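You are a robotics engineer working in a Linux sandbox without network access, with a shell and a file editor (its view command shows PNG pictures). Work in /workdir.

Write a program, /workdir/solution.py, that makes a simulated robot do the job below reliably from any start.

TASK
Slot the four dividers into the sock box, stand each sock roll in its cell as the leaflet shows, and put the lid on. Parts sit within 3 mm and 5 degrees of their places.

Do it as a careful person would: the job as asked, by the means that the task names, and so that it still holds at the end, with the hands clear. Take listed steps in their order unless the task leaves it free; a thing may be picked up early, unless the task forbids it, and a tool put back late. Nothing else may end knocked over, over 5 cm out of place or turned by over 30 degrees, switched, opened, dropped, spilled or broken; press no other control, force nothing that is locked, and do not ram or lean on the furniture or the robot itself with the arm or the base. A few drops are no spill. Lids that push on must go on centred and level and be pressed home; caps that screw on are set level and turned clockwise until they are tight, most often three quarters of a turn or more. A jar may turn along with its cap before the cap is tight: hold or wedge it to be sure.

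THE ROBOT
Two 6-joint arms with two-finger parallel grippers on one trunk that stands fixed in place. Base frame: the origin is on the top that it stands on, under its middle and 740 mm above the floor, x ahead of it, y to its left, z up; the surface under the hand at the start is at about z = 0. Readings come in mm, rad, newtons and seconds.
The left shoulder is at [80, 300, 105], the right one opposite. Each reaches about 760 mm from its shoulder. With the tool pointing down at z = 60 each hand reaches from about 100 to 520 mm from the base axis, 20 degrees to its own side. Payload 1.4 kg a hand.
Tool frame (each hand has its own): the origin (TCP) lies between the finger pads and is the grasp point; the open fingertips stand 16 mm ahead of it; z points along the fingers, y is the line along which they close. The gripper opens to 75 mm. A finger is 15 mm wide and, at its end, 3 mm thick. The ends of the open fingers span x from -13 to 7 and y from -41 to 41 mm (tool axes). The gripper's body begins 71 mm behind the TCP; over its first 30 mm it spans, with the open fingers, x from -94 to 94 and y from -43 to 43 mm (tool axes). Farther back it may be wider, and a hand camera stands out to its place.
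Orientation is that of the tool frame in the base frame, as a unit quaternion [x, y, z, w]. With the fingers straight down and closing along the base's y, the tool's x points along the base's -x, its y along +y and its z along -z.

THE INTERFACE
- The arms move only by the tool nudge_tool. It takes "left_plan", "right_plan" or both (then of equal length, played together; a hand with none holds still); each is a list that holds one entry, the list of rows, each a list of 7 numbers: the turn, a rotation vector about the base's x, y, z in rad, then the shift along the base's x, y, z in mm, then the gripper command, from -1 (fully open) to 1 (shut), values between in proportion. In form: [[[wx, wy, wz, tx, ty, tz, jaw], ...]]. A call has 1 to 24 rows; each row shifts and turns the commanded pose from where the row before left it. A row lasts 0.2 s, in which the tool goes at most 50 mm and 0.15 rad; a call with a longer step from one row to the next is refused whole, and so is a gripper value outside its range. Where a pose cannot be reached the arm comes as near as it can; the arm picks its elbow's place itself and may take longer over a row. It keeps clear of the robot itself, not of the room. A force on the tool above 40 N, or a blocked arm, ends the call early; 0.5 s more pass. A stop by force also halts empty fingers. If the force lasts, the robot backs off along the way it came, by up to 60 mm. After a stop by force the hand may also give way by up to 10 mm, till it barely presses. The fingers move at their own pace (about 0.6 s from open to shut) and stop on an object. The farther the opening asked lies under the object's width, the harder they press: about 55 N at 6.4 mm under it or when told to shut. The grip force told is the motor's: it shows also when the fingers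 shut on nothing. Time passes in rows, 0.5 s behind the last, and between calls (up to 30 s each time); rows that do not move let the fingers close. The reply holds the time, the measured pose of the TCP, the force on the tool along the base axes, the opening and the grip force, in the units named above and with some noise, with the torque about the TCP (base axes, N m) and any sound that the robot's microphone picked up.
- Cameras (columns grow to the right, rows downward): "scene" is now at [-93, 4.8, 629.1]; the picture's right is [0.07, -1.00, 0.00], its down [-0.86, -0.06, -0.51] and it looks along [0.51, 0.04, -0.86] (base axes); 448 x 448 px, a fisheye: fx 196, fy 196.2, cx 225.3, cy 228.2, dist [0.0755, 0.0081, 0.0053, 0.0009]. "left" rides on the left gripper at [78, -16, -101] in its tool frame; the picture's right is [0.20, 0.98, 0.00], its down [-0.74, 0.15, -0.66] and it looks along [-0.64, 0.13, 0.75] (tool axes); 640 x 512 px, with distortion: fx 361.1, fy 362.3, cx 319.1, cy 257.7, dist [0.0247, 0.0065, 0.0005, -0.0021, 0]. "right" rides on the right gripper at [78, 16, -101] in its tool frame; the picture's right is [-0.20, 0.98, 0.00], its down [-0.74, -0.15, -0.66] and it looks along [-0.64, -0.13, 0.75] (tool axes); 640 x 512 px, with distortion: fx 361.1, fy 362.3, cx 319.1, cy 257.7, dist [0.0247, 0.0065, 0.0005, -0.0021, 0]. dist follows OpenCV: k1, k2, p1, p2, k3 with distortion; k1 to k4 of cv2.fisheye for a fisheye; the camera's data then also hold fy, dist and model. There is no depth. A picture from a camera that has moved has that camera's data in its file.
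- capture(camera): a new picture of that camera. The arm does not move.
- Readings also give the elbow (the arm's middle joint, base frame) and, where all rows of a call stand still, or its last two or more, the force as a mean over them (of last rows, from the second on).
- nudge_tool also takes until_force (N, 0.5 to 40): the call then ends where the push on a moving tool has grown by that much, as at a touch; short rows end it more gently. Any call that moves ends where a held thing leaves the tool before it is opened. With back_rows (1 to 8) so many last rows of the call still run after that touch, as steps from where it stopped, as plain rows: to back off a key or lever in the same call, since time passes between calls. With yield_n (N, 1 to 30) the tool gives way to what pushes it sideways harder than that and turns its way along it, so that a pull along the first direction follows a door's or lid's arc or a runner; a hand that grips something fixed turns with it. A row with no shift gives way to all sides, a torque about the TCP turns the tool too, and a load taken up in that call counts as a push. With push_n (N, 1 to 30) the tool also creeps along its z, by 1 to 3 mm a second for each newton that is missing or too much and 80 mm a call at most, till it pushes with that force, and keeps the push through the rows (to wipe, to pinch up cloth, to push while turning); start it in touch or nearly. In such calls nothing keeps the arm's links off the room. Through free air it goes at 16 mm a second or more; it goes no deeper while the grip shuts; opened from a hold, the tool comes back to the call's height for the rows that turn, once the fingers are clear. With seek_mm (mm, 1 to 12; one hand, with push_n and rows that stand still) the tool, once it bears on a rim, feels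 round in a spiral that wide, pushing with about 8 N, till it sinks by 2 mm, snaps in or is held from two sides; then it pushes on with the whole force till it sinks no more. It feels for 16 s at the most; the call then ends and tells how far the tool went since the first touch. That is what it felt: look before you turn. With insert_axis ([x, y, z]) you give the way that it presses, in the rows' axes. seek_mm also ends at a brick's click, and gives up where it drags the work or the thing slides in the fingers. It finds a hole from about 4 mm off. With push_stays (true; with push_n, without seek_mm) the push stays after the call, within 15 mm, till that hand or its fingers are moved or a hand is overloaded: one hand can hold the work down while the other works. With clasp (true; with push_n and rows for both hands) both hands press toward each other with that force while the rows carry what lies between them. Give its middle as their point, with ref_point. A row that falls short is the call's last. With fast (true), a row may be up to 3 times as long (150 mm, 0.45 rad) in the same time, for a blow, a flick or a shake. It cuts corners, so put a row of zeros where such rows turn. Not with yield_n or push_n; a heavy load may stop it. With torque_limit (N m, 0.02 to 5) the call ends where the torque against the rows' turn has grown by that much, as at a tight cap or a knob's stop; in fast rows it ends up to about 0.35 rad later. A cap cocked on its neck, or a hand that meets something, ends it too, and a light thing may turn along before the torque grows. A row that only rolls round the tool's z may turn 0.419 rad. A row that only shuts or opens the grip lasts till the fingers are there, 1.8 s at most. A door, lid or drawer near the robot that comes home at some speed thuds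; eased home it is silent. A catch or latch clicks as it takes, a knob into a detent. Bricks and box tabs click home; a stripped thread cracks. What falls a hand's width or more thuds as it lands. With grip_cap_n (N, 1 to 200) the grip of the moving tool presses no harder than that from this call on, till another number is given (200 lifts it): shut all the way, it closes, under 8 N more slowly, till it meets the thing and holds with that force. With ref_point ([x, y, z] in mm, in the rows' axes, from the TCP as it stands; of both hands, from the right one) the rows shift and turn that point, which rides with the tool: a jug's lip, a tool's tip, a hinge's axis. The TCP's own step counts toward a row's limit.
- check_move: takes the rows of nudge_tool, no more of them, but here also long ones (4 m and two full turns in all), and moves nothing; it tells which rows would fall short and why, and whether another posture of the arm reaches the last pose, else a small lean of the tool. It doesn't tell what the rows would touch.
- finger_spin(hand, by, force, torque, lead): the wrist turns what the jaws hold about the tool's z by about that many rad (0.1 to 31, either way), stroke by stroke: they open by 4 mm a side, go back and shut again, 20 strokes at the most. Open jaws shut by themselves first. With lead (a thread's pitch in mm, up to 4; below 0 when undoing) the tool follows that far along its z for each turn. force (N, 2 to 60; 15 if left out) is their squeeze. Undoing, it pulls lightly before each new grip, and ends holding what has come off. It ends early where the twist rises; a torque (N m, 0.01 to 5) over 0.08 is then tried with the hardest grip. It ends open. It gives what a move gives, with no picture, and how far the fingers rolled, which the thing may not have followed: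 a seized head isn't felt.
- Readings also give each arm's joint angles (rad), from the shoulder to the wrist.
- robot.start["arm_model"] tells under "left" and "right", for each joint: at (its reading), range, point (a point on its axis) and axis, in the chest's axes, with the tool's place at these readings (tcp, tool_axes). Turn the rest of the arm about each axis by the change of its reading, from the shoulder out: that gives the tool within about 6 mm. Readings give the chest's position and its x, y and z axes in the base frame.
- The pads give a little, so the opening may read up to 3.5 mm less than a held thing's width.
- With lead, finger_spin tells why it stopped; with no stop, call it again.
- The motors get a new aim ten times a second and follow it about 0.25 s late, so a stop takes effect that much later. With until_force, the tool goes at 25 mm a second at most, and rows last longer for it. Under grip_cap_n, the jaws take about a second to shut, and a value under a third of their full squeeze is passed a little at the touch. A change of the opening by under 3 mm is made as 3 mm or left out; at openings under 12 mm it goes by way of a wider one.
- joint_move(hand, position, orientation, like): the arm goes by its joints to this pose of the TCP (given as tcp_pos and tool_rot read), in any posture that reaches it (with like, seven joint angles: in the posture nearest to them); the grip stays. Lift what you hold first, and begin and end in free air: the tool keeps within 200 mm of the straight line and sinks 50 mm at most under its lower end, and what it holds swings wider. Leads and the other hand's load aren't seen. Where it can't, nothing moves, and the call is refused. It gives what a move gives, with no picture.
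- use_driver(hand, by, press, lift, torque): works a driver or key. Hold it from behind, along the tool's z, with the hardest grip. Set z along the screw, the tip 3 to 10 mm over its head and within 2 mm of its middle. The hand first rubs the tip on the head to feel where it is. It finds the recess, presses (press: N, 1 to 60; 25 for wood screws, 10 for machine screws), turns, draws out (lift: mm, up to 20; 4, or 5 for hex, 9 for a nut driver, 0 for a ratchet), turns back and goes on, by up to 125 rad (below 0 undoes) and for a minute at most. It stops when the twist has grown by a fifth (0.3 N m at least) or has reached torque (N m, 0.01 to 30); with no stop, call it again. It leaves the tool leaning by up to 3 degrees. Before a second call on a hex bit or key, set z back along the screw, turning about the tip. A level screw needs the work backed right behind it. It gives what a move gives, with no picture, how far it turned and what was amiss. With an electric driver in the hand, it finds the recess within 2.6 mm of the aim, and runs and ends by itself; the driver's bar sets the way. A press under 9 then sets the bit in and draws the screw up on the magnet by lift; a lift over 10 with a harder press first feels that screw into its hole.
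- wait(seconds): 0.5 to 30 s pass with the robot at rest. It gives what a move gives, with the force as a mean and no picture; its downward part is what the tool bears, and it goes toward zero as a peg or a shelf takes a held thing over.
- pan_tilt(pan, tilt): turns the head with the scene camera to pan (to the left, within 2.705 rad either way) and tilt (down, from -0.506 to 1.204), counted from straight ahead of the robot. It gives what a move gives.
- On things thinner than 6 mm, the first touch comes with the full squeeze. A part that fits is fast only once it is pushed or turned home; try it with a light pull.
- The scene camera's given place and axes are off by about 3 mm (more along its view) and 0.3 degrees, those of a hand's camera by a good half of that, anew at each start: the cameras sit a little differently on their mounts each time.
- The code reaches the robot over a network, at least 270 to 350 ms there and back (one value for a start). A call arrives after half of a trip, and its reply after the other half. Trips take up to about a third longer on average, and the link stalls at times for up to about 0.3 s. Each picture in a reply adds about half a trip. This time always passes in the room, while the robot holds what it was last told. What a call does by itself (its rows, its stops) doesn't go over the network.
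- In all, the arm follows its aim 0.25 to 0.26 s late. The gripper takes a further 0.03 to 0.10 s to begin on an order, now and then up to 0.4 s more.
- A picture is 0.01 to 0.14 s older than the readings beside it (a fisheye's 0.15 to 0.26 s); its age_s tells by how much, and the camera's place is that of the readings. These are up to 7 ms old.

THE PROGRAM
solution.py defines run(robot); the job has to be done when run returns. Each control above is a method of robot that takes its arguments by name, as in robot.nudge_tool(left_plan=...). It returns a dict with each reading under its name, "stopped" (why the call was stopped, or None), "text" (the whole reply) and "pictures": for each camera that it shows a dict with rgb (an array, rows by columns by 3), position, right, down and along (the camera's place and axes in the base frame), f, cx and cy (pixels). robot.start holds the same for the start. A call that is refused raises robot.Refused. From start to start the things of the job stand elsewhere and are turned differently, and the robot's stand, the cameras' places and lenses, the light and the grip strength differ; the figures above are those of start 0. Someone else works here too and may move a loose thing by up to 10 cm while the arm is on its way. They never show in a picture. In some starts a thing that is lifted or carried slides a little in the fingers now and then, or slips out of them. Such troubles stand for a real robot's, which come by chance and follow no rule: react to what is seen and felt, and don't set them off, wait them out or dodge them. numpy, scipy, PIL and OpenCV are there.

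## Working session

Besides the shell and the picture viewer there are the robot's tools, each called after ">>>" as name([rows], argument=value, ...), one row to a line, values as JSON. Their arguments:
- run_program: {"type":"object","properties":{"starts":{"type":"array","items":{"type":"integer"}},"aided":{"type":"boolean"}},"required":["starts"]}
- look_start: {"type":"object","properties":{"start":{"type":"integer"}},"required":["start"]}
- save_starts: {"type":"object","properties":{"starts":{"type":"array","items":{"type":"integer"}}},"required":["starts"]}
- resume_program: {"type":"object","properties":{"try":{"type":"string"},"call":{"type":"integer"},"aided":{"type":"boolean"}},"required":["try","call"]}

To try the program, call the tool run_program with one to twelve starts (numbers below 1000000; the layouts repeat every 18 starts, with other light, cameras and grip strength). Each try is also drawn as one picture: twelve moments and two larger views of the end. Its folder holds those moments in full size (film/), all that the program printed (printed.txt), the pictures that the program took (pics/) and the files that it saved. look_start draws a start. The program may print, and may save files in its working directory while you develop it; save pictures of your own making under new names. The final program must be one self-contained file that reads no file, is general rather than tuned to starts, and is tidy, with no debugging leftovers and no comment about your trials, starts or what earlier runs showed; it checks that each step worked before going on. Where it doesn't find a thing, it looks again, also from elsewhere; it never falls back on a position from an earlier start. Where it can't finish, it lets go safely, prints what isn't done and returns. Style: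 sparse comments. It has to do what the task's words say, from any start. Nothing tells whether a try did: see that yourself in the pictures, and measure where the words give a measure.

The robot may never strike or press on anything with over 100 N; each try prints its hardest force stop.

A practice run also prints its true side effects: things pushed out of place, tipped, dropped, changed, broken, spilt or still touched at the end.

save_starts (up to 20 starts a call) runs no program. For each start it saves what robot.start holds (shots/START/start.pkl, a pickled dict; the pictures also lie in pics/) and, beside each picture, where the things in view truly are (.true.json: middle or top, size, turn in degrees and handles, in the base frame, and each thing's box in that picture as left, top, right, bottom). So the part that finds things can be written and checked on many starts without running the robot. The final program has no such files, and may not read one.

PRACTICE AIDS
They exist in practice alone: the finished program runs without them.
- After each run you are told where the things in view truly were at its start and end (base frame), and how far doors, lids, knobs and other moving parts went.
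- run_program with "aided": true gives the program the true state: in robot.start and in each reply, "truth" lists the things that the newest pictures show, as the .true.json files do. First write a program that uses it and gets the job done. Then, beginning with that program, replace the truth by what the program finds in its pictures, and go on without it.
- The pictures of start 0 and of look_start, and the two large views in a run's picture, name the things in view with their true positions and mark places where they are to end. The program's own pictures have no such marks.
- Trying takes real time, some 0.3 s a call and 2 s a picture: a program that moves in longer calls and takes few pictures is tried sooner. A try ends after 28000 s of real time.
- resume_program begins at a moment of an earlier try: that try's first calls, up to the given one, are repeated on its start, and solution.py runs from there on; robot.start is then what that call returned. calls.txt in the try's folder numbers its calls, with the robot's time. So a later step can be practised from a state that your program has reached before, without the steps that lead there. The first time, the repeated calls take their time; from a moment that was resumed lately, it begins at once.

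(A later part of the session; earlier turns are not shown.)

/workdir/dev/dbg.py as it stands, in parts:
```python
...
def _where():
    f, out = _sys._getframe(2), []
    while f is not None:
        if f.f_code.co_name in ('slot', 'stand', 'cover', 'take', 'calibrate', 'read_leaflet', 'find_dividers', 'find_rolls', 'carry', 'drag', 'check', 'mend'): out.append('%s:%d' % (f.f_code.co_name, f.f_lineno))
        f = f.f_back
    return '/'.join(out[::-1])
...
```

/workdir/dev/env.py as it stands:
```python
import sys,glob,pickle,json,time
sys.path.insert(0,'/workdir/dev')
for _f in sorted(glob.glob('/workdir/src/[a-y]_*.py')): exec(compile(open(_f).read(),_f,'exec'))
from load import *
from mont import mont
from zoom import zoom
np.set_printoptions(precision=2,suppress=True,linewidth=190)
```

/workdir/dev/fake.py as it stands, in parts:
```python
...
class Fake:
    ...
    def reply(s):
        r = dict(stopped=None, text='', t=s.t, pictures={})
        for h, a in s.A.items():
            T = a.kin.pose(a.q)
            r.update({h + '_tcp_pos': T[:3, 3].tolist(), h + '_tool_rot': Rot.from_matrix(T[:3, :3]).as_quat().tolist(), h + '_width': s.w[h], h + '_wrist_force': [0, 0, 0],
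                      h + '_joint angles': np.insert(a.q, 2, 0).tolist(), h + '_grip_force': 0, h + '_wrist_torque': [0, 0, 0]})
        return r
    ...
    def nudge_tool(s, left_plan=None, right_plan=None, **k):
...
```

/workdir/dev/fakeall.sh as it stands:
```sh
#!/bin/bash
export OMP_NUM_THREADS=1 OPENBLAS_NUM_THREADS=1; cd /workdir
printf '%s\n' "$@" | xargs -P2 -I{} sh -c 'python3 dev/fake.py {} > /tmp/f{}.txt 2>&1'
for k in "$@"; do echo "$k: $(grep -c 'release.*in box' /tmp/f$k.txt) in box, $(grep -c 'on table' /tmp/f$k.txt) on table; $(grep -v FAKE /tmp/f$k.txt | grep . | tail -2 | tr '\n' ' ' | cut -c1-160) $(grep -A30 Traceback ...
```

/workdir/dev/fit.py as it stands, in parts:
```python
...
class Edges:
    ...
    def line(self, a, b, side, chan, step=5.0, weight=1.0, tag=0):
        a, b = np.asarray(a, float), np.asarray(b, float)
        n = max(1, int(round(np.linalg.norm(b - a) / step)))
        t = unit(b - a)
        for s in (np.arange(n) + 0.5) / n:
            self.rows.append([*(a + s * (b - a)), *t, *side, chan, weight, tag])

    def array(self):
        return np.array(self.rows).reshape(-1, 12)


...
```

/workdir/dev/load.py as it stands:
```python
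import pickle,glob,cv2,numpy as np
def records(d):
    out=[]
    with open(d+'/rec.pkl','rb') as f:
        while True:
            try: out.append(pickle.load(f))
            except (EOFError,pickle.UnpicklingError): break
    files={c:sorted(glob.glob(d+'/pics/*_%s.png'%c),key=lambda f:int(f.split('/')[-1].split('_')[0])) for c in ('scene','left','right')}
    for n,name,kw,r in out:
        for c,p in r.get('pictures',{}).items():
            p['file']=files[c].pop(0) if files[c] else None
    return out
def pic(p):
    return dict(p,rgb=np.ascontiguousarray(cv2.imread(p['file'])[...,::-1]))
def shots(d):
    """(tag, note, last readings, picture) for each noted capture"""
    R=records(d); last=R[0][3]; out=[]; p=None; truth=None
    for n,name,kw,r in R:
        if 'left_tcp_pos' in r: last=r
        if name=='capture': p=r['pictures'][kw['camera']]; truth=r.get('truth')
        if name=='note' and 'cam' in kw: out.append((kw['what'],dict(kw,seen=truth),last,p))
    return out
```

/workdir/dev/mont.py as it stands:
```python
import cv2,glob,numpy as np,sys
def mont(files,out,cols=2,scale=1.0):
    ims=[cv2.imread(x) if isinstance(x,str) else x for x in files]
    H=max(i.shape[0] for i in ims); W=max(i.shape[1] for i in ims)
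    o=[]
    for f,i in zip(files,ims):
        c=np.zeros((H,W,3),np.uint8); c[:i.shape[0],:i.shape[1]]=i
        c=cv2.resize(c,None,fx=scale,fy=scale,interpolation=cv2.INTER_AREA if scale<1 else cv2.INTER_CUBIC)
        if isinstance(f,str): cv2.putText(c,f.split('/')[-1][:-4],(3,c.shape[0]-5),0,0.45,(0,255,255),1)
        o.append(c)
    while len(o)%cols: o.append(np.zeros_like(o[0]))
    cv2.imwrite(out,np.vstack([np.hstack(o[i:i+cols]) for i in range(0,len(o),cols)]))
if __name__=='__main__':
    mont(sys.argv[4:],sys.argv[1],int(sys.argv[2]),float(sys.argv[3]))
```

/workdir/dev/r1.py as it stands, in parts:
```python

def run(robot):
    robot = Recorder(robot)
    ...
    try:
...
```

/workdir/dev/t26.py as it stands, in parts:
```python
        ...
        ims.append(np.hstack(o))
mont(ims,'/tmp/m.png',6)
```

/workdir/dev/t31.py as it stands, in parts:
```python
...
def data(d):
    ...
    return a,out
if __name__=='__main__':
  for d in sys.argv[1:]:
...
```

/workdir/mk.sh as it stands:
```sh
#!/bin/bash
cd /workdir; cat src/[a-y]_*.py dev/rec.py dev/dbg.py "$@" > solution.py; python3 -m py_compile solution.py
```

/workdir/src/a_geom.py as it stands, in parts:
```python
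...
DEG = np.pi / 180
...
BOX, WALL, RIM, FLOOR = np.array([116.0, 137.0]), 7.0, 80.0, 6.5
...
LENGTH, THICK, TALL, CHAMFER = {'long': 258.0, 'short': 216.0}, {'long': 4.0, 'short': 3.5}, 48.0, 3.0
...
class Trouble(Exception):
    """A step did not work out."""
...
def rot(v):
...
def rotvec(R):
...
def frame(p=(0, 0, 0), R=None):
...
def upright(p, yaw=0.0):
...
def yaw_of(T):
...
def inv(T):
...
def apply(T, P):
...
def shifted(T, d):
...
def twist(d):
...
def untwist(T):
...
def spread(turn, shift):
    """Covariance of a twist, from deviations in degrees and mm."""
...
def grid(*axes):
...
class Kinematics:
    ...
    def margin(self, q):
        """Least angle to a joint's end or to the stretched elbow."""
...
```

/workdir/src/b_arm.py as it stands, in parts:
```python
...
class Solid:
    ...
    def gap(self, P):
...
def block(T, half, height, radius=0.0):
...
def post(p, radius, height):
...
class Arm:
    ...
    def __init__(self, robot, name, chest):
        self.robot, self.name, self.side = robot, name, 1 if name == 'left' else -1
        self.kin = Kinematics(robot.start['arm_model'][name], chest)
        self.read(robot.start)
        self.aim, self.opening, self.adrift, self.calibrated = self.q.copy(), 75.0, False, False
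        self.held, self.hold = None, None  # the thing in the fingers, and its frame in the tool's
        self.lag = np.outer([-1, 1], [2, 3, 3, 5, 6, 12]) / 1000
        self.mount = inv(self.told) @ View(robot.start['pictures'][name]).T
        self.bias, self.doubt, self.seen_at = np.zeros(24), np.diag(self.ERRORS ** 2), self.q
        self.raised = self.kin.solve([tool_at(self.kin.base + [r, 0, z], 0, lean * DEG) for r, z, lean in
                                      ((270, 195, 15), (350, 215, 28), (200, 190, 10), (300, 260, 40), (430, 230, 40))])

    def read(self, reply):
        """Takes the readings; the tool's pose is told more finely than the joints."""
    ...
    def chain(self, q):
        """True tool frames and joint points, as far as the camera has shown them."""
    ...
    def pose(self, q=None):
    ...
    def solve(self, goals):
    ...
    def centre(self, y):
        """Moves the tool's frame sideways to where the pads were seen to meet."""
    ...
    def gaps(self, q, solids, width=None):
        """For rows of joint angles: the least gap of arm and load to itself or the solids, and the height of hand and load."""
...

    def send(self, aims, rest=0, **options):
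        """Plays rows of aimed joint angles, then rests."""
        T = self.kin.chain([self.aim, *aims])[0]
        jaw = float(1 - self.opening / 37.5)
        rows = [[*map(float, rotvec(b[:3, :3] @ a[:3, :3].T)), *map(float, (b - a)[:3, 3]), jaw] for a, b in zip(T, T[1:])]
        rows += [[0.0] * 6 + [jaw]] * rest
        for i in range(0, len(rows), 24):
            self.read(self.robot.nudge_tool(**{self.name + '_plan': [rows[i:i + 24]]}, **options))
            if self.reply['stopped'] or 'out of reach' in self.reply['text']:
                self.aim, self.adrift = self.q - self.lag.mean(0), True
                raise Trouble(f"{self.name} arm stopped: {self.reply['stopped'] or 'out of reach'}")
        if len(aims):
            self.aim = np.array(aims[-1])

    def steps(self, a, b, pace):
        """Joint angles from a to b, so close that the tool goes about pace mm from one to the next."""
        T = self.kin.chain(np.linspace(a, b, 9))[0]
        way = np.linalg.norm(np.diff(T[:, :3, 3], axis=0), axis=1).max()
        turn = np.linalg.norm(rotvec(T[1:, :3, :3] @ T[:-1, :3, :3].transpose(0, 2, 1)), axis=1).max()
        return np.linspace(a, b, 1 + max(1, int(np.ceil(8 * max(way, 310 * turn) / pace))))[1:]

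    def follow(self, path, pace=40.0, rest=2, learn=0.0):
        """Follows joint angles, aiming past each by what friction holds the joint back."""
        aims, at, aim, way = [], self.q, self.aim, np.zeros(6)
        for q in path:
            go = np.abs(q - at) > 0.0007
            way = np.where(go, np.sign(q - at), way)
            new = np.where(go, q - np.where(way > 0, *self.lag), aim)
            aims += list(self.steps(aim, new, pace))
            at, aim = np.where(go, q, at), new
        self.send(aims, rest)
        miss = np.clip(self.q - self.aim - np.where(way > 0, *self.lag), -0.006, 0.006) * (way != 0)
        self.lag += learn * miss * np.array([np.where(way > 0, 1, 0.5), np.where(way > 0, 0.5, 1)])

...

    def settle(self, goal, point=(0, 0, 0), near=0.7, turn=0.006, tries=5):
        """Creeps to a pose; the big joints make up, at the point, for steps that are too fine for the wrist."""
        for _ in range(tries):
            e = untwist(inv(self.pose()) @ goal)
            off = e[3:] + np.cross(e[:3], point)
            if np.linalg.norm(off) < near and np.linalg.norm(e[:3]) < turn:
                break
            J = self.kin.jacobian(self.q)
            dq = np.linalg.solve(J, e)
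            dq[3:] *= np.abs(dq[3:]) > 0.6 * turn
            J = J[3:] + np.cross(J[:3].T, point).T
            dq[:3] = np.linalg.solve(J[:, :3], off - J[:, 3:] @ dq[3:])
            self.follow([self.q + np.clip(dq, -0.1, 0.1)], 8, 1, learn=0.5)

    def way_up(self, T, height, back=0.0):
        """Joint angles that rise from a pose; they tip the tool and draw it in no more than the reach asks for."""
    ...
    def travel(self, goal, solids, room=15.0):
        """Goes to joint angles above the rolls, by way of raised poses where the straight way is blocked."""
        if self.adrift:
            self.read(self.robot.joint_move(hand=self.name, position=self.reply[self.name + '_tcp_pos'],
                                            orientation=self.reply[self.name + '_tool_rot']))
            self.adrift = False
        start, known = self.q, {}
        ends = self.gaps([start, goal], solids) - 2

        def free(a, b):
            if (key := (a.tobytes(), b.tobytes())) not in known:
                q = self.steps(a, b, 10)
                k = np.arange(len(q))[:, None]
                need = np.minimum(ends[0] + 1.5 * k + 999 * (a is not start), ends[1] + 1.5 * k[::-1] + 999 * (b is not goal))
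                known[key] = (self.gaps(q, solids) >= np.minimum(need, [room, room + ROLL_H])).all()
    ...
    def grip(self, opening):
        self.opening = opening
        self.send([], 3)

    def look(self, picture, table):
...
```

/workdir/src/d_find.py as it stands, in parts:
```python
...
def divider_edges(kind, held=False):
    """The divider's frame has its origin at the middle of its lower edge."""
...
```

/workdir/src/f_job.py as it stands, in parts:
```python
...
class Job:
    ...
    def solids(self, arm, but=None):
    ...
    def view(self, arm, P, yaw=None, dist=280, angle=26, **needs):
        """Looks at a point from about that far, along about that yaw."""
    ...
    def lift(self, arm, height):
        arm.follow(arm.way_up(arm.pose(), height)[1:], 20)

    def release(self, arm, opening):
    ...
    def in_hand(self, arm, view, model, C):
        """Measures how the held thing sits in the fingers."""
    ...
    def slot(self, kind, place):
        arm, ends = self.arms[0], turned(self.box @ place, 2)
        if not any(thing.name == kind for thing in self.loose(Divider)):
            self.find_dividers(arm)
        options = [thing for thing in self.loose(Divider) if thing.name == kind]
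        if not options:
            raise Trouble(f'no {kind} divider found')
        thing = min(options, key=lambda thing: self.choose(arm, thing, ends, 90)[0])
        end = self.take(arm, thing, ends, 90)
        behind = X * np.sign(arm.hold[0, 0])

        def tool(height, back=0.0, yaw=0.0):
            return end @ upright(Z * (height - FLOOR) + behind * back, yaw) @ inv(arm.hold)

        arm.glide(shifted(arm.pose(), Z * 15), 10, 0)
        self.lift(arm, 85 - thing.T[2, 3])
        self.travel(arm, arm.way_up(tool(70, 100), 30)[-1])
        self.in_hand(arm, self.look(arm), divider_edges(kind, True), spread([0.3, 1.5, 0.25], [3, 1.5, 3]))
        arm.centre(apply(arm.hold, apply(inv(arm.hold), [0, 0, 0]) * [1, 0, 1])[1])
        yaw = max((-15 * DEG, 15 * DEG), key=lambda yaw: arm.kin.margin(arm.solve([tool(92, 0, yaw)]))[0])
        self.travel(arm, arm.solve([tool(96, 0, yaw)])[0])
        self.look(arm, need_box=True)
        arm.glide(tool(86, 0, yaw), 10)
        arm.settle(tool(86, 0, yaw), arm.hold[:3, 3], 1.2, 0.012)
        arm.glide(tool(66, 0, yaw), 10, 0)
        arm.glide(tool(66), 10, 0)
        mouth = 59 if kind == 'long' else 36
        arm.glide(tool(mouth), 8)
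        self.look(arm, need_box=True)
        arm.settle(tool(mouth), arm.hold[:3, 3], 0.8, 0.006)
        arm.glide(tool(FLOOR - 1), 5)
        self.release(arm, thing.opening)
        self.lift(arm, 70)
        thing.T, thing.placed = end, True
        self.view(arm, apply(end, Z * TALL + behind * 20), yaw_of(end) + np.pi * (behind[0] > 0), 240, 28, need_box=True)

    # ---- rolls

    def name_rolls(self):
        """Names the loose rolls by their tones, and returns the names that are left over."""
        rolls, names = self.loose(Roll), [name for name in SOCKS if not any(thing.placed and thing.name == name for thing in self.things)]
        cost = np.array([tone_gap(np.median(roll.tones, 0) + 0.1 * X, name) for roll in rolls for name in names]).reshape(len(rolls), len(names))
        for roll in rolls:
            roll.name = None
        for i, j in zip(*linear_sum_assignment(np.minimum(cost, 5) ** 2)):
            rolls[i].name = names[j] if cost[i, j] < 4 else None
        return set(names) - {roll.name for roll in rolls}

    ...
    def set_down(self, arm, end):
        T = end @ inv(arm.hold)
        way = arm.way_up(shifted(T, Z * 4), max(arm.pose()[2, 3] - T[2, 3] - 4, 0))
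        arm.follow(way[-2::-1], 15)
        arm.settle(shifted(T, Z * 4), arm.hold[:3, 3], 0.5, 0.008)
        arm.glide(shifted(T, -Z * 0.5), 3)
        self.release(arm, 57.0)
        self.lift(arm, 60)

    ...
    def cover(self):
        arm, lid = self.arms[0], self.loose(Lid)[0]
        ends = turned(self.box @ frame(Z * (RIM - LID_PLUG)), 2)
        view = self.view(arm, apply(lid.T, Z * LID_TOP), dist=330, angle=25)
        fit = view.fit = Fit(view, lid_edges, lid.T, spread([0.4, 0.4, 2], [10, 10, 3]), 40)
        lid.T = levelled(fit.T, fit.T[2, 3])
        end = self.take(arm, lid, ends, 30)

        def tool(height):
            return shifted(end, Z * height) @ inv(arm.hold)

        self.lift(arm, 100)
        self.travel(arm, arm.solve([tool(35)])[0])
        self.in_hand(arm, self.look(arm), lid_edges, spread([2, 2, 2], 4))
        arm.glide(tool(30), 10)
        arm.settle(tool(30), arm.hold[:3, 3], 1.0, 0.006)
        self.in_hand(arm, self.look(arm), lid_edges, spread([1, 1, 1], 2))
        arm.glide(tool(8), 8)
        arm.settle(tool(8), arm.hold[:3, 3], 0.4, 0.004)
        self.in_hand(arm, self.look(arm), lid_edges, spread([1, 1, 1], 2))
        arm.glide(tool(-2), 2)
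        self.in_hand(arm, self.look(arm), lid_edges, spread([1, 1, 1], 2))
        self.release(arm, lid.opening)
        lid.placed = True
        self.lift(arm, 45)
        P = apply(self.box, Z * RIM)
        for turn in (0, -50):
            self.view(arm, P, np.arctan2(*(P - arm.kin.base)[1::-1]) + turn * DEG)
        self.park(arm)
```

```bash
cd /workdir && cat > dev/t32.py <<'E'
exec(open('/workdir/dev/t31.py').read().split("if __name__")[0])
import matplotlib; matplotlib.use('Agg'); import matplotlib.pyplot as plt
ds=sys.argv[1:]
fig,ax=plt.subplots(len(ds),2,figsize=(16,3.2*len(ds)),squeeze=False)
for d,x in zip(ds,ax):
    a,o=data(d); n=[r[0] for r in o]
    A=np.array([r[1] for r in o]); Q=np.array([r[2] for r in o])
    Ta,Pa,_=a.kin.chain(A); Tq,Pq,_=a.kin.chain(Q)
    x[0].plot(n,(Pq-Pa)[:,3],'.-'); x[0].set_title(d+' wrist point error x y z'); x[0].grid()
    x[1].plot(n,1000*rotvec(Tq[:,:3,:3]@Ta[:,:3,:3].transpose(0,2,1)),'.-'); x[1].set_title('turn error mrad'); x[1].grid(); x[1].set_ylim(-25,25)
plt.tight_layout(); plt.savefig('/tmp/m.png',dpi=90)
E
python3 -c "import matplotlib; print(matplotlib.__version__)"; python3 dev/t32.py runs/019_start25 runs/018_start25 runs/016_start18 runs/016_start19 && echo ok
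```

```text
Traceback (most recent call last):
  File "<string>", line 1, in <module>
    import matplotlib; print(matplotlib.__version__)
    ^^^^^^^^^^^^^^^^^
ModuleNotFoundError: No module named 'matplotlib'
Traceback (most recent call last):
  File "/workdir/dev/t32.py", line 2, in <module>
    import matplotlib; matplotlib.use('Agg'); import matplotlib.pyplot as plt
    ^^^^^^^^^^^^^^^^^
ModuleNotFoundError: No module named 'matplotlib'
```

```bash
cd /workdir && cat > dev/plot.py <<'E'
import numpy as np, cv2
def plot(x, Ys, lim, title='', size=(800, 260)):
    w, h = size; im = np.full((h, w, 3), 255, np.uint8); x = np.asarray(x, float); Ys = np.asarray(Ys, float).reshape(len(x), -1)
    px = 30 + (x - x.min()) / (np.ptp(x) + 1e-9) * (w - 40); py = lambda y: h / 2 - np.clip(y, -lim, lim) / lim * (h / 2 - 12)
    for t in np.linspace(-lim, lim, 5):
        cv2.line(im, (30, int(py(t))), (w, int(py(t))), (210, 210, 210)); cv2.putText(im, '%g' % t, (0, int(py(t)) + 4), 0, 0.35, (0, 0, 0))
    for t in np.linspace(x.min(), x.max(), 9): cv2.putText(im, '%.0f' % t, (int(25 + (t - x.min()) / np.ptp(x) * (w - 45)), h - 2), 0, 0.35, (0, 0, 0))
    for y, c in zip(Ys.T, [(0, 0, 220), (0, 160, 0), (220, 0, 0), (0, 160, 220), (160, 0, 160), (90, 90, 90)]):
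        cv2.polylines(im, [np.c_[px, py(y)].round().astype(np.int32)], False, c, 1, cv2.LINE_AA)
    cv2.putText(im, title, (40, 14), 0, 0.45, (0, 0, 0)); return im
E
cat > dev/t32.py <<'E'
exec(open('/workdir/dev/t31.py').read().split("if __name__")[0])
from plot import plot
rows=[]
for d in sys.argv[1:]:
    a,o=data(d); n=[r[0] for r in o]
    A=np.array([r[1] for r in o]); Q=np.array([r[2] for r in o])
    Ta,Pa,_=a.kin.chain(A); Tq,Pq,_=a.kin.chain(Q)
    rows.append(np.hstack([plot(n,(Pq-Pa)[:,3],6,d+' wrist point error x y z (r g b)'),plot(n,1000*rotvec(Tq[:,:3,:3]@Ta[:,:3,:3].transpose(0,2,1)),20,'turn error mrad')]))
cv2.imwrite('/tmp/m.png',np.vstack(rows))
E
python3 dev/t32.py runs/019_start25 runs/018_start25 runs/016_start18 runs/016_start19 && echo ok
```

```text
ok
```

View /tmp/m.png

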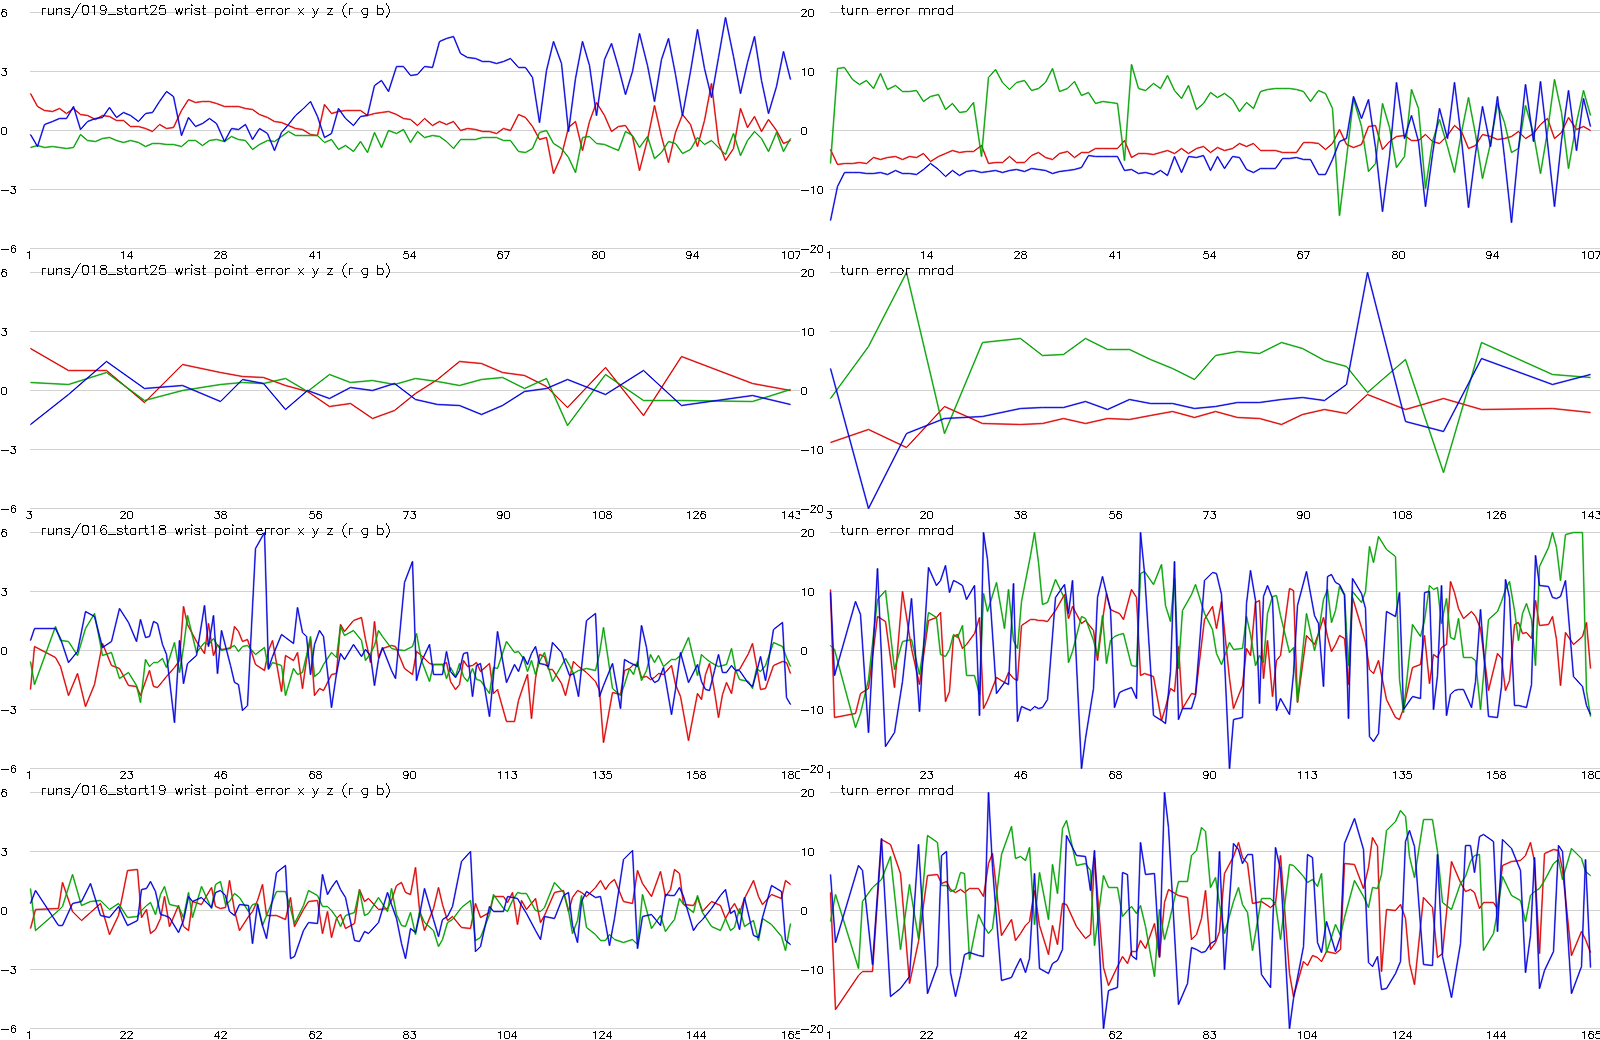

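```bash
cd /workdir && ls runs/019_start25; sed -n '44,46p;73,74p' runs/019_start25/calls.txt | cut -c1-600; python3 - <<'E'
import sys
sys.path.insert(0,'dev')
from load import records
R=records('runs/019_start25')
for n,name,kw,r in R[44:46]: print(n,kw)
E
```

```text
calls.txt
dbg
film
film.png
log.txt
pics
printed.txt
rec.pkl
solution.py
44 63.1 s nudge_tool
45 65.4 s nudge_tool
46 67.7 s nudge_tool
73 132.8 s nudge_tool
74 134.1 s nudge_tool
44 {'left_plan': [[[-2.7057150212832013e-09, 3.617589275305688e-08, -8.01698826036439e-09, 0.001099168435075626, 0.0001593335838947496, -0.3333130333734857, -1.0], [-2.7057150330629134e-09, 3.6175892875218906e-08, -8.016988546916129e-09, 0.0006622024000648707, 9.605458330952388e-05, -0.33331851306223825, -1.0], [-2.7057154359488594e-09, 3.6175892599949166e-08, -8.016988449060356e-09, 0.00022522962484572417, 3.277460854178571e-05, -0.3333234086327934, -1.0], [-2.7057156455747362e-09, 3.6175892623647315e-08, -8.016988443820554e-09, -0.00021174912598098672, -3.0506230928040168e-05, -0.3333277200767668, -1.0], [-2.70571565402746e-09, 3.617589273694677e-08, -8.01698880812932e-09, -0.000648733087018627, -9.378782289104493e-05, -0.3333314473864277, -1.0], [-2.7057160875118992e-09, 3.617589267991055e-08, -8.016988686956832e-09, -0.0010857214945190208, -0.00015707005741205649, -0.3333345905554381, -1.0], [0.0, 0.0, 0.0, 0.0, 0.0, 0.0, -1.0]]]}
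45 {'left_plan': [[[-3.019469991255226e-09, 2.6470659959467422e-08, -7.0660561352995926e-09, 0.0010955658998454965, 0.00015886902474449016, -0.33332412652815435, -1.0], [-3.0194701463468654e-09, 2.6470659609530295e-08, -7.066055937928813e-09, 0.0006595113464982205, 9.572202452545753e-05, -0.3333260596826335, -1.0], [-3.019470379734866e-09, 2.6470659882495652e-08, -7.066056101835063e-09, 0.00022345464697082207, 3.2574712918176374e-05, -0.3333274105582831, -1.0], [-3.0194703404821487e-09, 2.6470659889617796e-08, -7.066056166976133e-09, -0.00021260343697804274, -3.0572798550565494e-05, -0.333328179152403, -1.0], [-3.019470720492336e-09, 2.6470659607612904e-08, -7.066055966749829e-09, -0.0006486621435897177, -9.372040051403019e-05, -0.3333283654636148, -1.0], [-3.0194709606623395e-09, 2.6470659884419486e-08, -7.0660563156303874e-09, -0.0010847207118445112, -0.00015686798252545486, -0.33332796949193266, -1.0], [0.0, 0.0, 0.0, 0.0, 0.0, 0.0, -1.0]]]}
```

```bash
cd /workdir && cat > dev/t33.py <<'E'
exec(open('/workdir/dev/env.py').read())
class R0: pass
def data(d,qs,qr):
    R=records(d); rb=R0(); rb.start=dict(R[0][3]); rb.start['pictures']={c:pic(p) for c,p in rb.start['pictures'].items()}
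    a=Arm(rb,'left',np.array([0,0,105.])); cmd=a.told.copy(); ex=a.told.copy(); out=[]; C=[]
    for n,name,kw,r in R[1:]:
        if name=='nudge_tool' and 'left_plan' in kw:
            if r['stopped']: break
            for row in np.array(kw['left_plan'][0]):
                cmd=frame(cmd[:3,3]+np.round(row[3:6]/qs)*qs,rot(np.round(row[:3]/qr)*qr)@cmd[:3,:3])
            a.read(r); C.append(cmd); out.append(a.q.copy())
    A=a.kin.solve(C); Q=np.array(out)
    Ta,Pa,_=a.kin.chain(A); Tq,Pq,_=a.kin.chain(Q)
    e=(Pq-Pa)[:,3]; w=1000*rotvec(Tq[:,:3,:3]@Ta[:,:3,:3].transpose(0,2,1))
    return np.sqrt(np.nanmean(e**2,0)),np.sqrt(np.nanmean(w**2,0))
for d in sys.argv[1:]:
    print(d)
    for qs,qr in ((1e-9,1e-9),(0.01,1e-9),(0.1,1e-9),(0.25,1e-9),(0.5,1e-9),(0.1,1e-4),(0.1,1e-3),(0.1,np.radians(0.1))): print('  ',qs,qr,*data(d,qs,qr))
E
python3 dev/t33.py runs/019_start25 runs/016_start18 runs/016_start19
```

```text
runs/019_start25
   1e-09 1e-09 [0.87 0.7  2.55] [3.38 6.41 6.62]
   0.01 1e-09 [0.87 0.72 2.32] [3.38 6.41 6.62]
   0.1 1e-09 [0.94 0.62 1.02] [3.38 6.41 6.62]
   0.25 1e-09 [1.4  0.92 3.41] [3.38 6.41 6.62]
   0.5 1e-09 [ 2.77  2.06 13.9 ] [3.38 6.41 6.62]
   0.1 0.0001 [0.92 0.61 1.03] [3.52 6.36 6.42]
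   0.1 0.001 [1.14 0.72 1.02] [ 3.21  6.9  11.03]
   0.1 0.0017453292519943296 [2.23 1.39 1.1 ] [2.35 8.33 9.62]
runs/016_start18
   1e-09 1e-09 [1.55 0.97 1.59] [ 6.09  8.86 11.44]
   0.01 1e-09 [1.58 0.97 1.59] [ 6.09  8.86 11.44]
   0.1 1e-09 [1.31 0.82 1.5 ] [ 6.09  8.86 11.44]
   0.25 1e-09 [1.65 1.41 2.9 ] [ 6.09  8.86 11.44]
   0.5 1e-09 [1.62 1.61 7.02] [ 6.09  8.86 11.44]
   0.1 0.0001 [1.47 0.91 1.51] [ 6.27  8.65 11.46]
   0.1 0.001 [1.14 1.3  1.53] [ 8.01 11.73 16.05]
   0.1 0.0017453292519943296 [2.13 2.24 1.48] [12.9  15.85 14.61]
runs/016_start19
   1e-09 1e-09 [0.89 0.83 1.12] [ 7.04  7.12 11.12]
   0.01 1e-09 [0.92 0.83 1.13] [ 7.04  7.12 11.12]
   0.1 1e-09 [0.76 0.73 1.11] [ 7.04  7.12 11.12]
   0.25 1e-09 [0.9  0.96 1.33] [ 7.04  7.12 11.12]
   0.5 1e-09 [3.59 5.02 2.13] [ 7.04  7.12 11.12]
   0.1 0.0001 [0.78 0.74 1.11] [ 7.13  7.2  11.09]
   0.1 0.001 [1.01 1.01 1.12] [ 7.08  8.87 12.36]
   0.1 0.0017453292519943296 [2.4  1.62 1.14] [ 8.81  9.77 33.59]
```

```bash
cd /workdir && python3 - <<'E'
p='src/b_arm.py'; s=open(p).read()
a=s.index("    def send(self"); b=s.index("    def steps(self")
s=s[:a]+'''    def send(self, aims):
        """Plays a row for each of the aimed joint angles. The robot rounds rows, so what is cut off goes into the next."""
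        rows = []
        for T in self.kin.chain(aims)[0]:
            turn, shift = rotvec(T[:3, :3] @ self.sent[:3, :3].T).round(4), (T - self.sent)[:3, 3].round(1)
            self.sent = frame(self.sent[:3, 3] + shift, rot(turn) @ self.sent[:3, :3])
            rows.append([*turn.tolist(), *shift.tolist(), float(1 - self.opening / 37.5)])
        self.aim = aims[-1]
        for i in range(0, len(rows), 24):
            self.read(self.robot.nudge_tool(**{self.name + '_plan': [rows[i:i + 24]]}))
            if self.reply['stopped'] or 'out of reach' in self.reply['text']:
                self.aim, self.sent, self.adrift = self.q, self.kin.pose(self.q), True
                raise Trouble(f"{self.name} arm stopped: {self.reply['stopped'] or 'out of reach'}")

'''+s[b:]
a=s.index("    def follow(self"); b=s.index("    def settle(self")
s=s[:a]+'''    def follow(self, path, pace=40.0, learn=0.2):
        """Follows joint angles, aiming past each by what friction holds the joint back."""
        aims, at, way = [self.aim], self.q, np.zeros(6)
        for q in path:
            go = np.abs(q - at) > 0.0007
            way = np.where(go, np.sign(q - at), way)
            aims += list(self.steps(aims[-1], np.where(go, q - np.where(way > 0, *self.lag), aims[-1]), pace))
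            at = np.where(go, q, at)
        ease = [aims[-1] + (aims[-2] - aims[-1]) * s for s in (0.4, 0.1, 0, 0)]
        self.send(aims[1:-1] + ease)
        miss = np.clip(self.q - self.aim - np.where(way > 0, *self.lag), -0.006, 0.006) * (way != 0)
        self.lag += learn * miss * np.array([np.where(way > 0, 1, 0.3), np.where(way > 0, 0.3, 1)])

    def glide(self, goal, pace=15.0, learn=0.2):
        """Goes straight to a pose."""
        T = self.pose()
        d = untwist(inv(T) @ goal)
        n = int(max(np.linalg.norm(d[3:]), 310 * np.linalg.norm(d[:3])) / pace * 1.1) + 1
        path = self.solve([T @ twist(d * (k + 1) / n) for k in range(n)])
        if self.kin.margin(path).min() < -0.01:
            raise Trouble(f'{self.name} arm cannot reach')
        self.follow(path, min(2 * pace + 6, 42), learn)

    def sink(self, goal, heights, give, learn=0.0):
        """Goes down to a pose by steps, till something holds it back by more than give; returns the height that is left."""
        for height in heights:
            self.glide(shifted(goal, Z * height), 3, learn)
            left = (self.pose() - goal)[2, 3]
            if left > height + give:
                break
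        return left

'''+s[b:]
s=s.replace("self.follow([self.q + np.clip(dq, -0.1, 0.1)], 8, 1, learn=0.5)","self.follow([self.q + np.clip(dq, -0.1, 0.1)], 8, 0.4)")
s=s.replace('''        self.opening = opening
        self.send([], 3)
''','''        """The fingers shake the arm toward its aim, so the aim is first brought to where it stands."""
        self.send([self.q - self.lag.mean(0)] * 2)
        self.opening = opening
        self.send([self.aim] * 3)
''')
s=s.replace("self.lag = np.outer([-1, 1], [2, 3, 3, 5, 6, 12]) / 1000","self.lag = np.array([[-2, -2, -4, -6, -7, -9], [2, 4, 2, 8, 7, 9]]) / 1000")
s=s.replace("self.aim, self.opening, self.adrift, self.calibrated = self.q.copy(), 75.0, False, False","self.aim, self.sent, self.opening, self.adrift, self.calibrated = self.q, self.kin.pose(self.q), 75.0, False, False")
s=s.replace("            self.adrift = False\n","            self.aim, self.sent, self.adrift = self.q, self.kin.pose(self.q), False\n")
open(p,'w').write(s)

p='src/f_job.py'; s=open(p).read()
a=s.index("        behind = X * np.sign"); b=s.index("    # ---- rolls")
s=s[:a]+'''        behind = X * np.sign(arm.hold[0, 0])

        def tool(height, yaw=0.0):
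            return end @ upright(Z * (height - FLOOR), yaw) @ inv(arm.hold)

        arm.glide(shifted(arm.pose(), Z * 15), 10, 0)
        self.lift(arm, 85 - thing.T[2, 3])
        yaw = max((-15 * DEG, 15 * DEG), key=lambda yaw: arm.kin.margin(arm.solve([tool(92, yaw)]))[0])
        self.show_end(arm, arm.solve([tool(96, yaw)])[0], behind * (thing.half - 10))
        self.in_hand(arm, self.look(arm), divider_edges(kind, True), spread([0.3, 1.5, 0.25], [3, 1.5, 3]))
        arm.centre(apply(arm.hold, apply(inv(arm.hold), [0, 0, 0]) * [1, 0, 1])[1])
        self.travel(arm, arm.solve([tool(96, yaw)])[0])
        self.look(arm, need_box=True)
        arm.sink(tool(0, yaw), [90, 85], 9, 0.4)
        arm.glide(tool(70, yaw), 10, 0)
        arm.glide(tool(70), 10, 0)
        mouth = 55 if kind == 'long' else 31
        arm.glide(tool(mouth + 12), 8, 0)
        self.look(arm, need_box=True)
        arm.sink(tool(mouth), [9, 6.5, 4, 2], 9, 0.4)
        if arm.sink(tool(mouth), [0, -2, -4, -7, -11, -16], 4) > -12 or arm.sink(tool(FLOOR), np.arange(mouth - 28, -7, -5), 8) > 2:
            raise Trouble(f'the {kind} divider does not go in')
        self.release(arm, thing.opening)
        self.lift(arm, 70)
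        thing.T, thing.placed = end, True
        self.view(arm, apply(end, Z * TALL + behind * 20), yaw_of(end) + np.pi * (behind[0] > 0), 240, 28, need_box=True)

    def show_end(self, arm, q, end):
        """Swings the held divider from these joint angles till the camera sees its end against the bare table."""
        options = q + np.outer(sorted(np.arange(-90, 91, 5) * DEG, key=abs), np.eye(6)[0])
        T = arm.chain(options)[0]
        eye, ends = (T @ arm.mount)[:, :3, 3], [(T @ arm.hold @ frame(end + Z * z))[:, :3, 3] for z in (0, TALL)]
        behind = np.array([eye + (P - eye) * (eye[:, 2:] - z) / (eye - P)[:, 2:] for P in ends for z in (5, 40, 75)])
        clear = np.min([solid.gap(behind).min(0) for solid in self.solids(arm) + [block(self.box, BOX, RIM), post(self.rack, 110, 20)]], 0)
        good = (arm.kin.margin(options) > 0.02) & (arm.gaps(options, self.solids(arm))[:, 0] > 12)
        self.travel(arm, options[np.where(good, np.minimum(clear, 12), -99).argmax()])

'''+s[b:]
s=s.replace("arm.glide(shifted(T, -Z * 0.5), 3)","arm.glide(shifted(T, -Z * 0.5), 3, 0)")
s=s.replace("arm.glide(tool(-2), 2)","arm.glide(tool(-2), 2, 0)")
s=s.replace("arm.follow(arm.way_up(arm.pose(), height)[1:], 20)","arm.follow(arm.way_up(arm.pose(), height)[1:], 20)")
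open(p,'w').write(s)
p='dev/dbg.py'; s=open(p).read()
s=s.replace("'drag', 'check', 'mend')","'drag', 'check', 'mend', 'grasp', 'set_down', 'relay')")
open(p,'w').write(s)
E
./mk.sh dev/r1.py && dev/fakeall.sh 9 2 6 14
```

```text
9: 14 in box, 1 on table; done 9 time 682 cpu 27  
2: 5 in box, 0 on table; Trouble: the grey is not where it was done 2 time 634 cpu 37  run/stand/take/locate/
6: 7 in box, 0 on table; Trouble: the blue roll is out of reach done 6 time 430 cpu 18  run/stand/relay/
14: 4 in box, 0 on table; Trouble: the black is not where it was done 14 time 339 cpu 14  run/stand/take/locate/
```

>>> run_program(starts=[25,27,29], aided=true)

```text
start 25: the program ran to its end; ended at 611 s after 313 calls; force stops 0; side effects: none; picture: runs/020_start25/film.png
truly, at the start (base frame, mm): long divider middle [262.0, 590.0, 32.0], turned -90.0 degrees; short divider middle [194.0, 590.0, 32.0], turned -90.0 degrees; long divider middle [309.0, 568.0, 32.0], turned -90.0 degrees; short divider middle [228.0, 590.0, 32.0], turned -90.0 degrees; black sock roll middle [413.0, 71.0, 32.0], turned 122.0 degrees; grey sock roll middle [378.0, -121.0, 32.0], turned -1.0 degrees; white sock roll middle [265.0, 67.0, 32.0], turned 8.0 degrees; blue sock roll middle [106.0, -84.0, 32.0], turned -15.0 degrees; green sock roll middle [272.0, -56.0, 32.0], turned 121.0 degrees; teal sock roll middle [119.0, 194.0, 32.0], turned -18.0 degrees; red sock roll middle [479.0, -24.0, 32.0], turned -8.0 degrees; yellow sock roll middle [86.0, 106.0, 32.0], turned 29.0 degrees; pink sock roll middle [491.0, 173.0, 32.0], turned 84.0 degrees; sock box lid middle [522.0, 713.0, 18.0], turned 158.0 degrees; sock box middle [325.0, 280.0, 40.0], turned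 -90.0 degrees; leaflet middle [674.0, 220.0, 133.0], turned -90.0 degrees
truly, at the end (base frame, mm): blue sock roll middle [38.0, -145.0, 32.0], turned -18.0 degrees; green sock roll middle [272.0, -56.0, 32.0], turned 121.0 degrees; teal sock roll middle [119.0, 194.0, 32.0], turned -18.0 degrees; red sock roll middle [479.0, -24.0, 32.0], turned -8.0 degrees; yellow sock roll middle [86.0, 106.0, 32.0], turned 29.0 degrees; pink sock roll middle [491.0, 173.0, 32.0], turned 84.0 degrees; sock box lid middle [522.0, 713.0, 18.0], turned 158.0 degrees; sock box middle [325.0, 280.0, 40.0], turned -90.0 degrees
   end = self.take(arm, roll, turned(seat, 24), 90)
  File "solution.py", line 1119, in take
    self.locate(arm, thing)
    ~~~~~~~~~~~^^^^^^^^^^^^
  File "solution.py", line 1109, in locate
    raise Trouble(f'the {thing.name} is not where it was')
<run_path>.Trouble: the blue is not where it was

start 27: the program ran to its end; ended at 1354 s after 729 calls; force stops 0; side effects: none; picture: runs/020_start27/film.png
truly, at the start (base frame, mm): long divider middle [157.0, 593.0, 24.0], turned -84.0 degrees; short divider middle [194.0, 590.0, 32.0], turned -90.0 degrees; long divider middle [296.0, 589.0, 32.0], turned -90.0 degrees; short divider middle [228.0, 590.0, 32.0], turned -90.0 degrees; black sock roll middle [338.0, -117.0, 32.0], turned 106.0 degrees; grey sock roll middle [256.0, -130.0, 32.0], turned -34.0 degrees; white sock roll middle [483.0, -50.0, 32.0], turned -110.0 degrees; blue sock roll middle [191.0, -43.0, 32.0], turned 16.0 degrees; green sock roll middle [391.0, -8.0, 32.0], turned -48.0 degrees; teal sock roll middle [347.0, 85.0, 32.0], turned 108.0 degrees; red sock roll middle [167.0, 89.0, 32.0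], turned -54.0 degrees; yellow sock roll middle [370.0, -226.0, 32.0], turned 24.0 degrees; pink sock roll middle [504.0, 179.0, 32.0], turned -148.0 degrees; sock box lid middle [459.0, 595.0, 18.0], turned -83.0 degrees; sock box middle [325.0, 280.0, 40.0], turned -90.0 degrees; leaflet middle [675.0, 159.0, 133.0], turned -88.0 degrees
truly, at the end (base frame, mm): long divider middle [288.0, 281.0, 30.0], turned -90.0 degrees; short divider middle [325.0, 237.0, 30.0], turned 180.0 degrees; long divider middle [362.0, 281.0, 30.0], turned 90.0 degrees; short divider middle [325.0, 325.0, 30.0], turned -180.0 degrees; black sock roll middle [398.0, 367.0, 38.0], turned -135.0 degrees; grey sock roll middle [397.0, 280.0, 38.0], turned 27.0 degrees; white sock roll middle [398.0, 192.0, 38.0], turned -80.0 degrees; blue sock roll middle [325.0, 367.0, 38.0], turned 46.0 degrees; green sock roll middle [324.0, 280.0, 38.0], turned -3.0 degrees; teal sock roll middle [325.0, 193.0, 38.0], turned -162.0 degrees; red sock roll middle [250.0, 369.0, 38.0], turned -23.0 degrees; yellow sock roll middle [250.0, 281.0, 38.0], turned 84.0 degrees; pink sock roll middle [250.0, 193.0, 38.0], turned -147.0 degrees; sock box lid middle [325.0, 280.0, 92.0], turned -90.0 degrees

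start 29: the program ran to its end; ended at 127 s after 58 calls; force stops 0; side effects: sockbox long is still touched; picture: runs/020_start29/film.png
truly, at the start (base frame, mm): long divider middle [346.0, 539.0, 24.0], turned -84.0 degrees; short divider middle [194.0, 540.0, 32.0], turned -90.0 degrees; long divider middle [296.0, 540.0, 32.0], turned -90.0 degrees; short divider middle [228.0, 540.0, 32.0], turned -90.0 degrees; black sock roll middle [185.0, 2.0, 32.0], turned 30.0 degrees; grey sock roll middle [143.0, 143.0, 32.0], turned 52.0 degrees; white sock roll middle [492.0, 205.0, 32.0], turned 101.0 degrees; blue sock roll middle [276.0, 24.0, 32.0], turned -54.0 degrees; green sock roll middle [426.0, -205.0, 32.0], turned 54.0 degrees; teal sock roll middle [264.0, -136.0, 32.0], turned 127.0 degrees; red sock roll middle [127.0, -218.0, 32.0], turned -57.0 degrees; yellow sock roll middle [86.0, -90.0, 32.0], turned -78.0 degrees; pink sock roll middle [425.0, -120.0, 32.0], turned 94.0 degrees; sock box lid middle [524.0, 545.0, 18.0], turned 85.0 degrees; sock box middle [325.0, 230.0, 40.0], turned -90.0 degrees; leaflet middle [659.0, 146.0, 133.0], turned -90.0 degrees
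truly, at the end (base frame, mm): long divider middle [346.0, 539.0, 24.0], turned -84.0 degrees; short divider middle [194.0, 540.0, 32.0], turned -90.0 degrees; long divider middle [362.0, 230.0, 30.0], turned 90.0 degrees; short divider middle [228.0, 540.0, 32.0], turned -90.0 degrees; black sock roll middle [185.0, 2.0, 32.0], turned 30.0 degrees; grey sock roll middle [143.0, 143.0, 32.0], turned 52.0 degrees; white sock roll middle [492.0, 205.0, 32.0], turned 101.0 degrees; blue sock roll middle [276.0, 24.0, 32.0], turned -54.0 degrees; green sock roll middle [426.0, -205.0, 32.0], turned 54.0 degrees; teal sock roll middle [264.0, -136.0, 32.0], turned 127.0 degrees; red sock roll middle [127.0, -218.0, 32.0], turned -57.0 degrees; yellow sock roll middle [86.0, -90.0, 32.0], turned -78.0 degrees; pink sock roll middle [425.0, -120.0, 32.0], turned 94.0 degrees; sock box lid middle [524.0, 545.0, 18.0], turned 85.0 degrees; sock box middle [325.0, 230.0, 40.0], turned -90.0 degrees; leaflet middle [659.0, 146.0, 133.0], turned -90.0 degrees
t recent call last):
  File "solution.py", line 1456, in run
    if k >= first: checkpoint(job, k); f(*a)
                                       ~^^^^
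  File "solution.py", line 1201, in slot
    raise Trouble(f'the {kind} divider does not go in')
<run_path>.Trouble: the long divider does not go in
```

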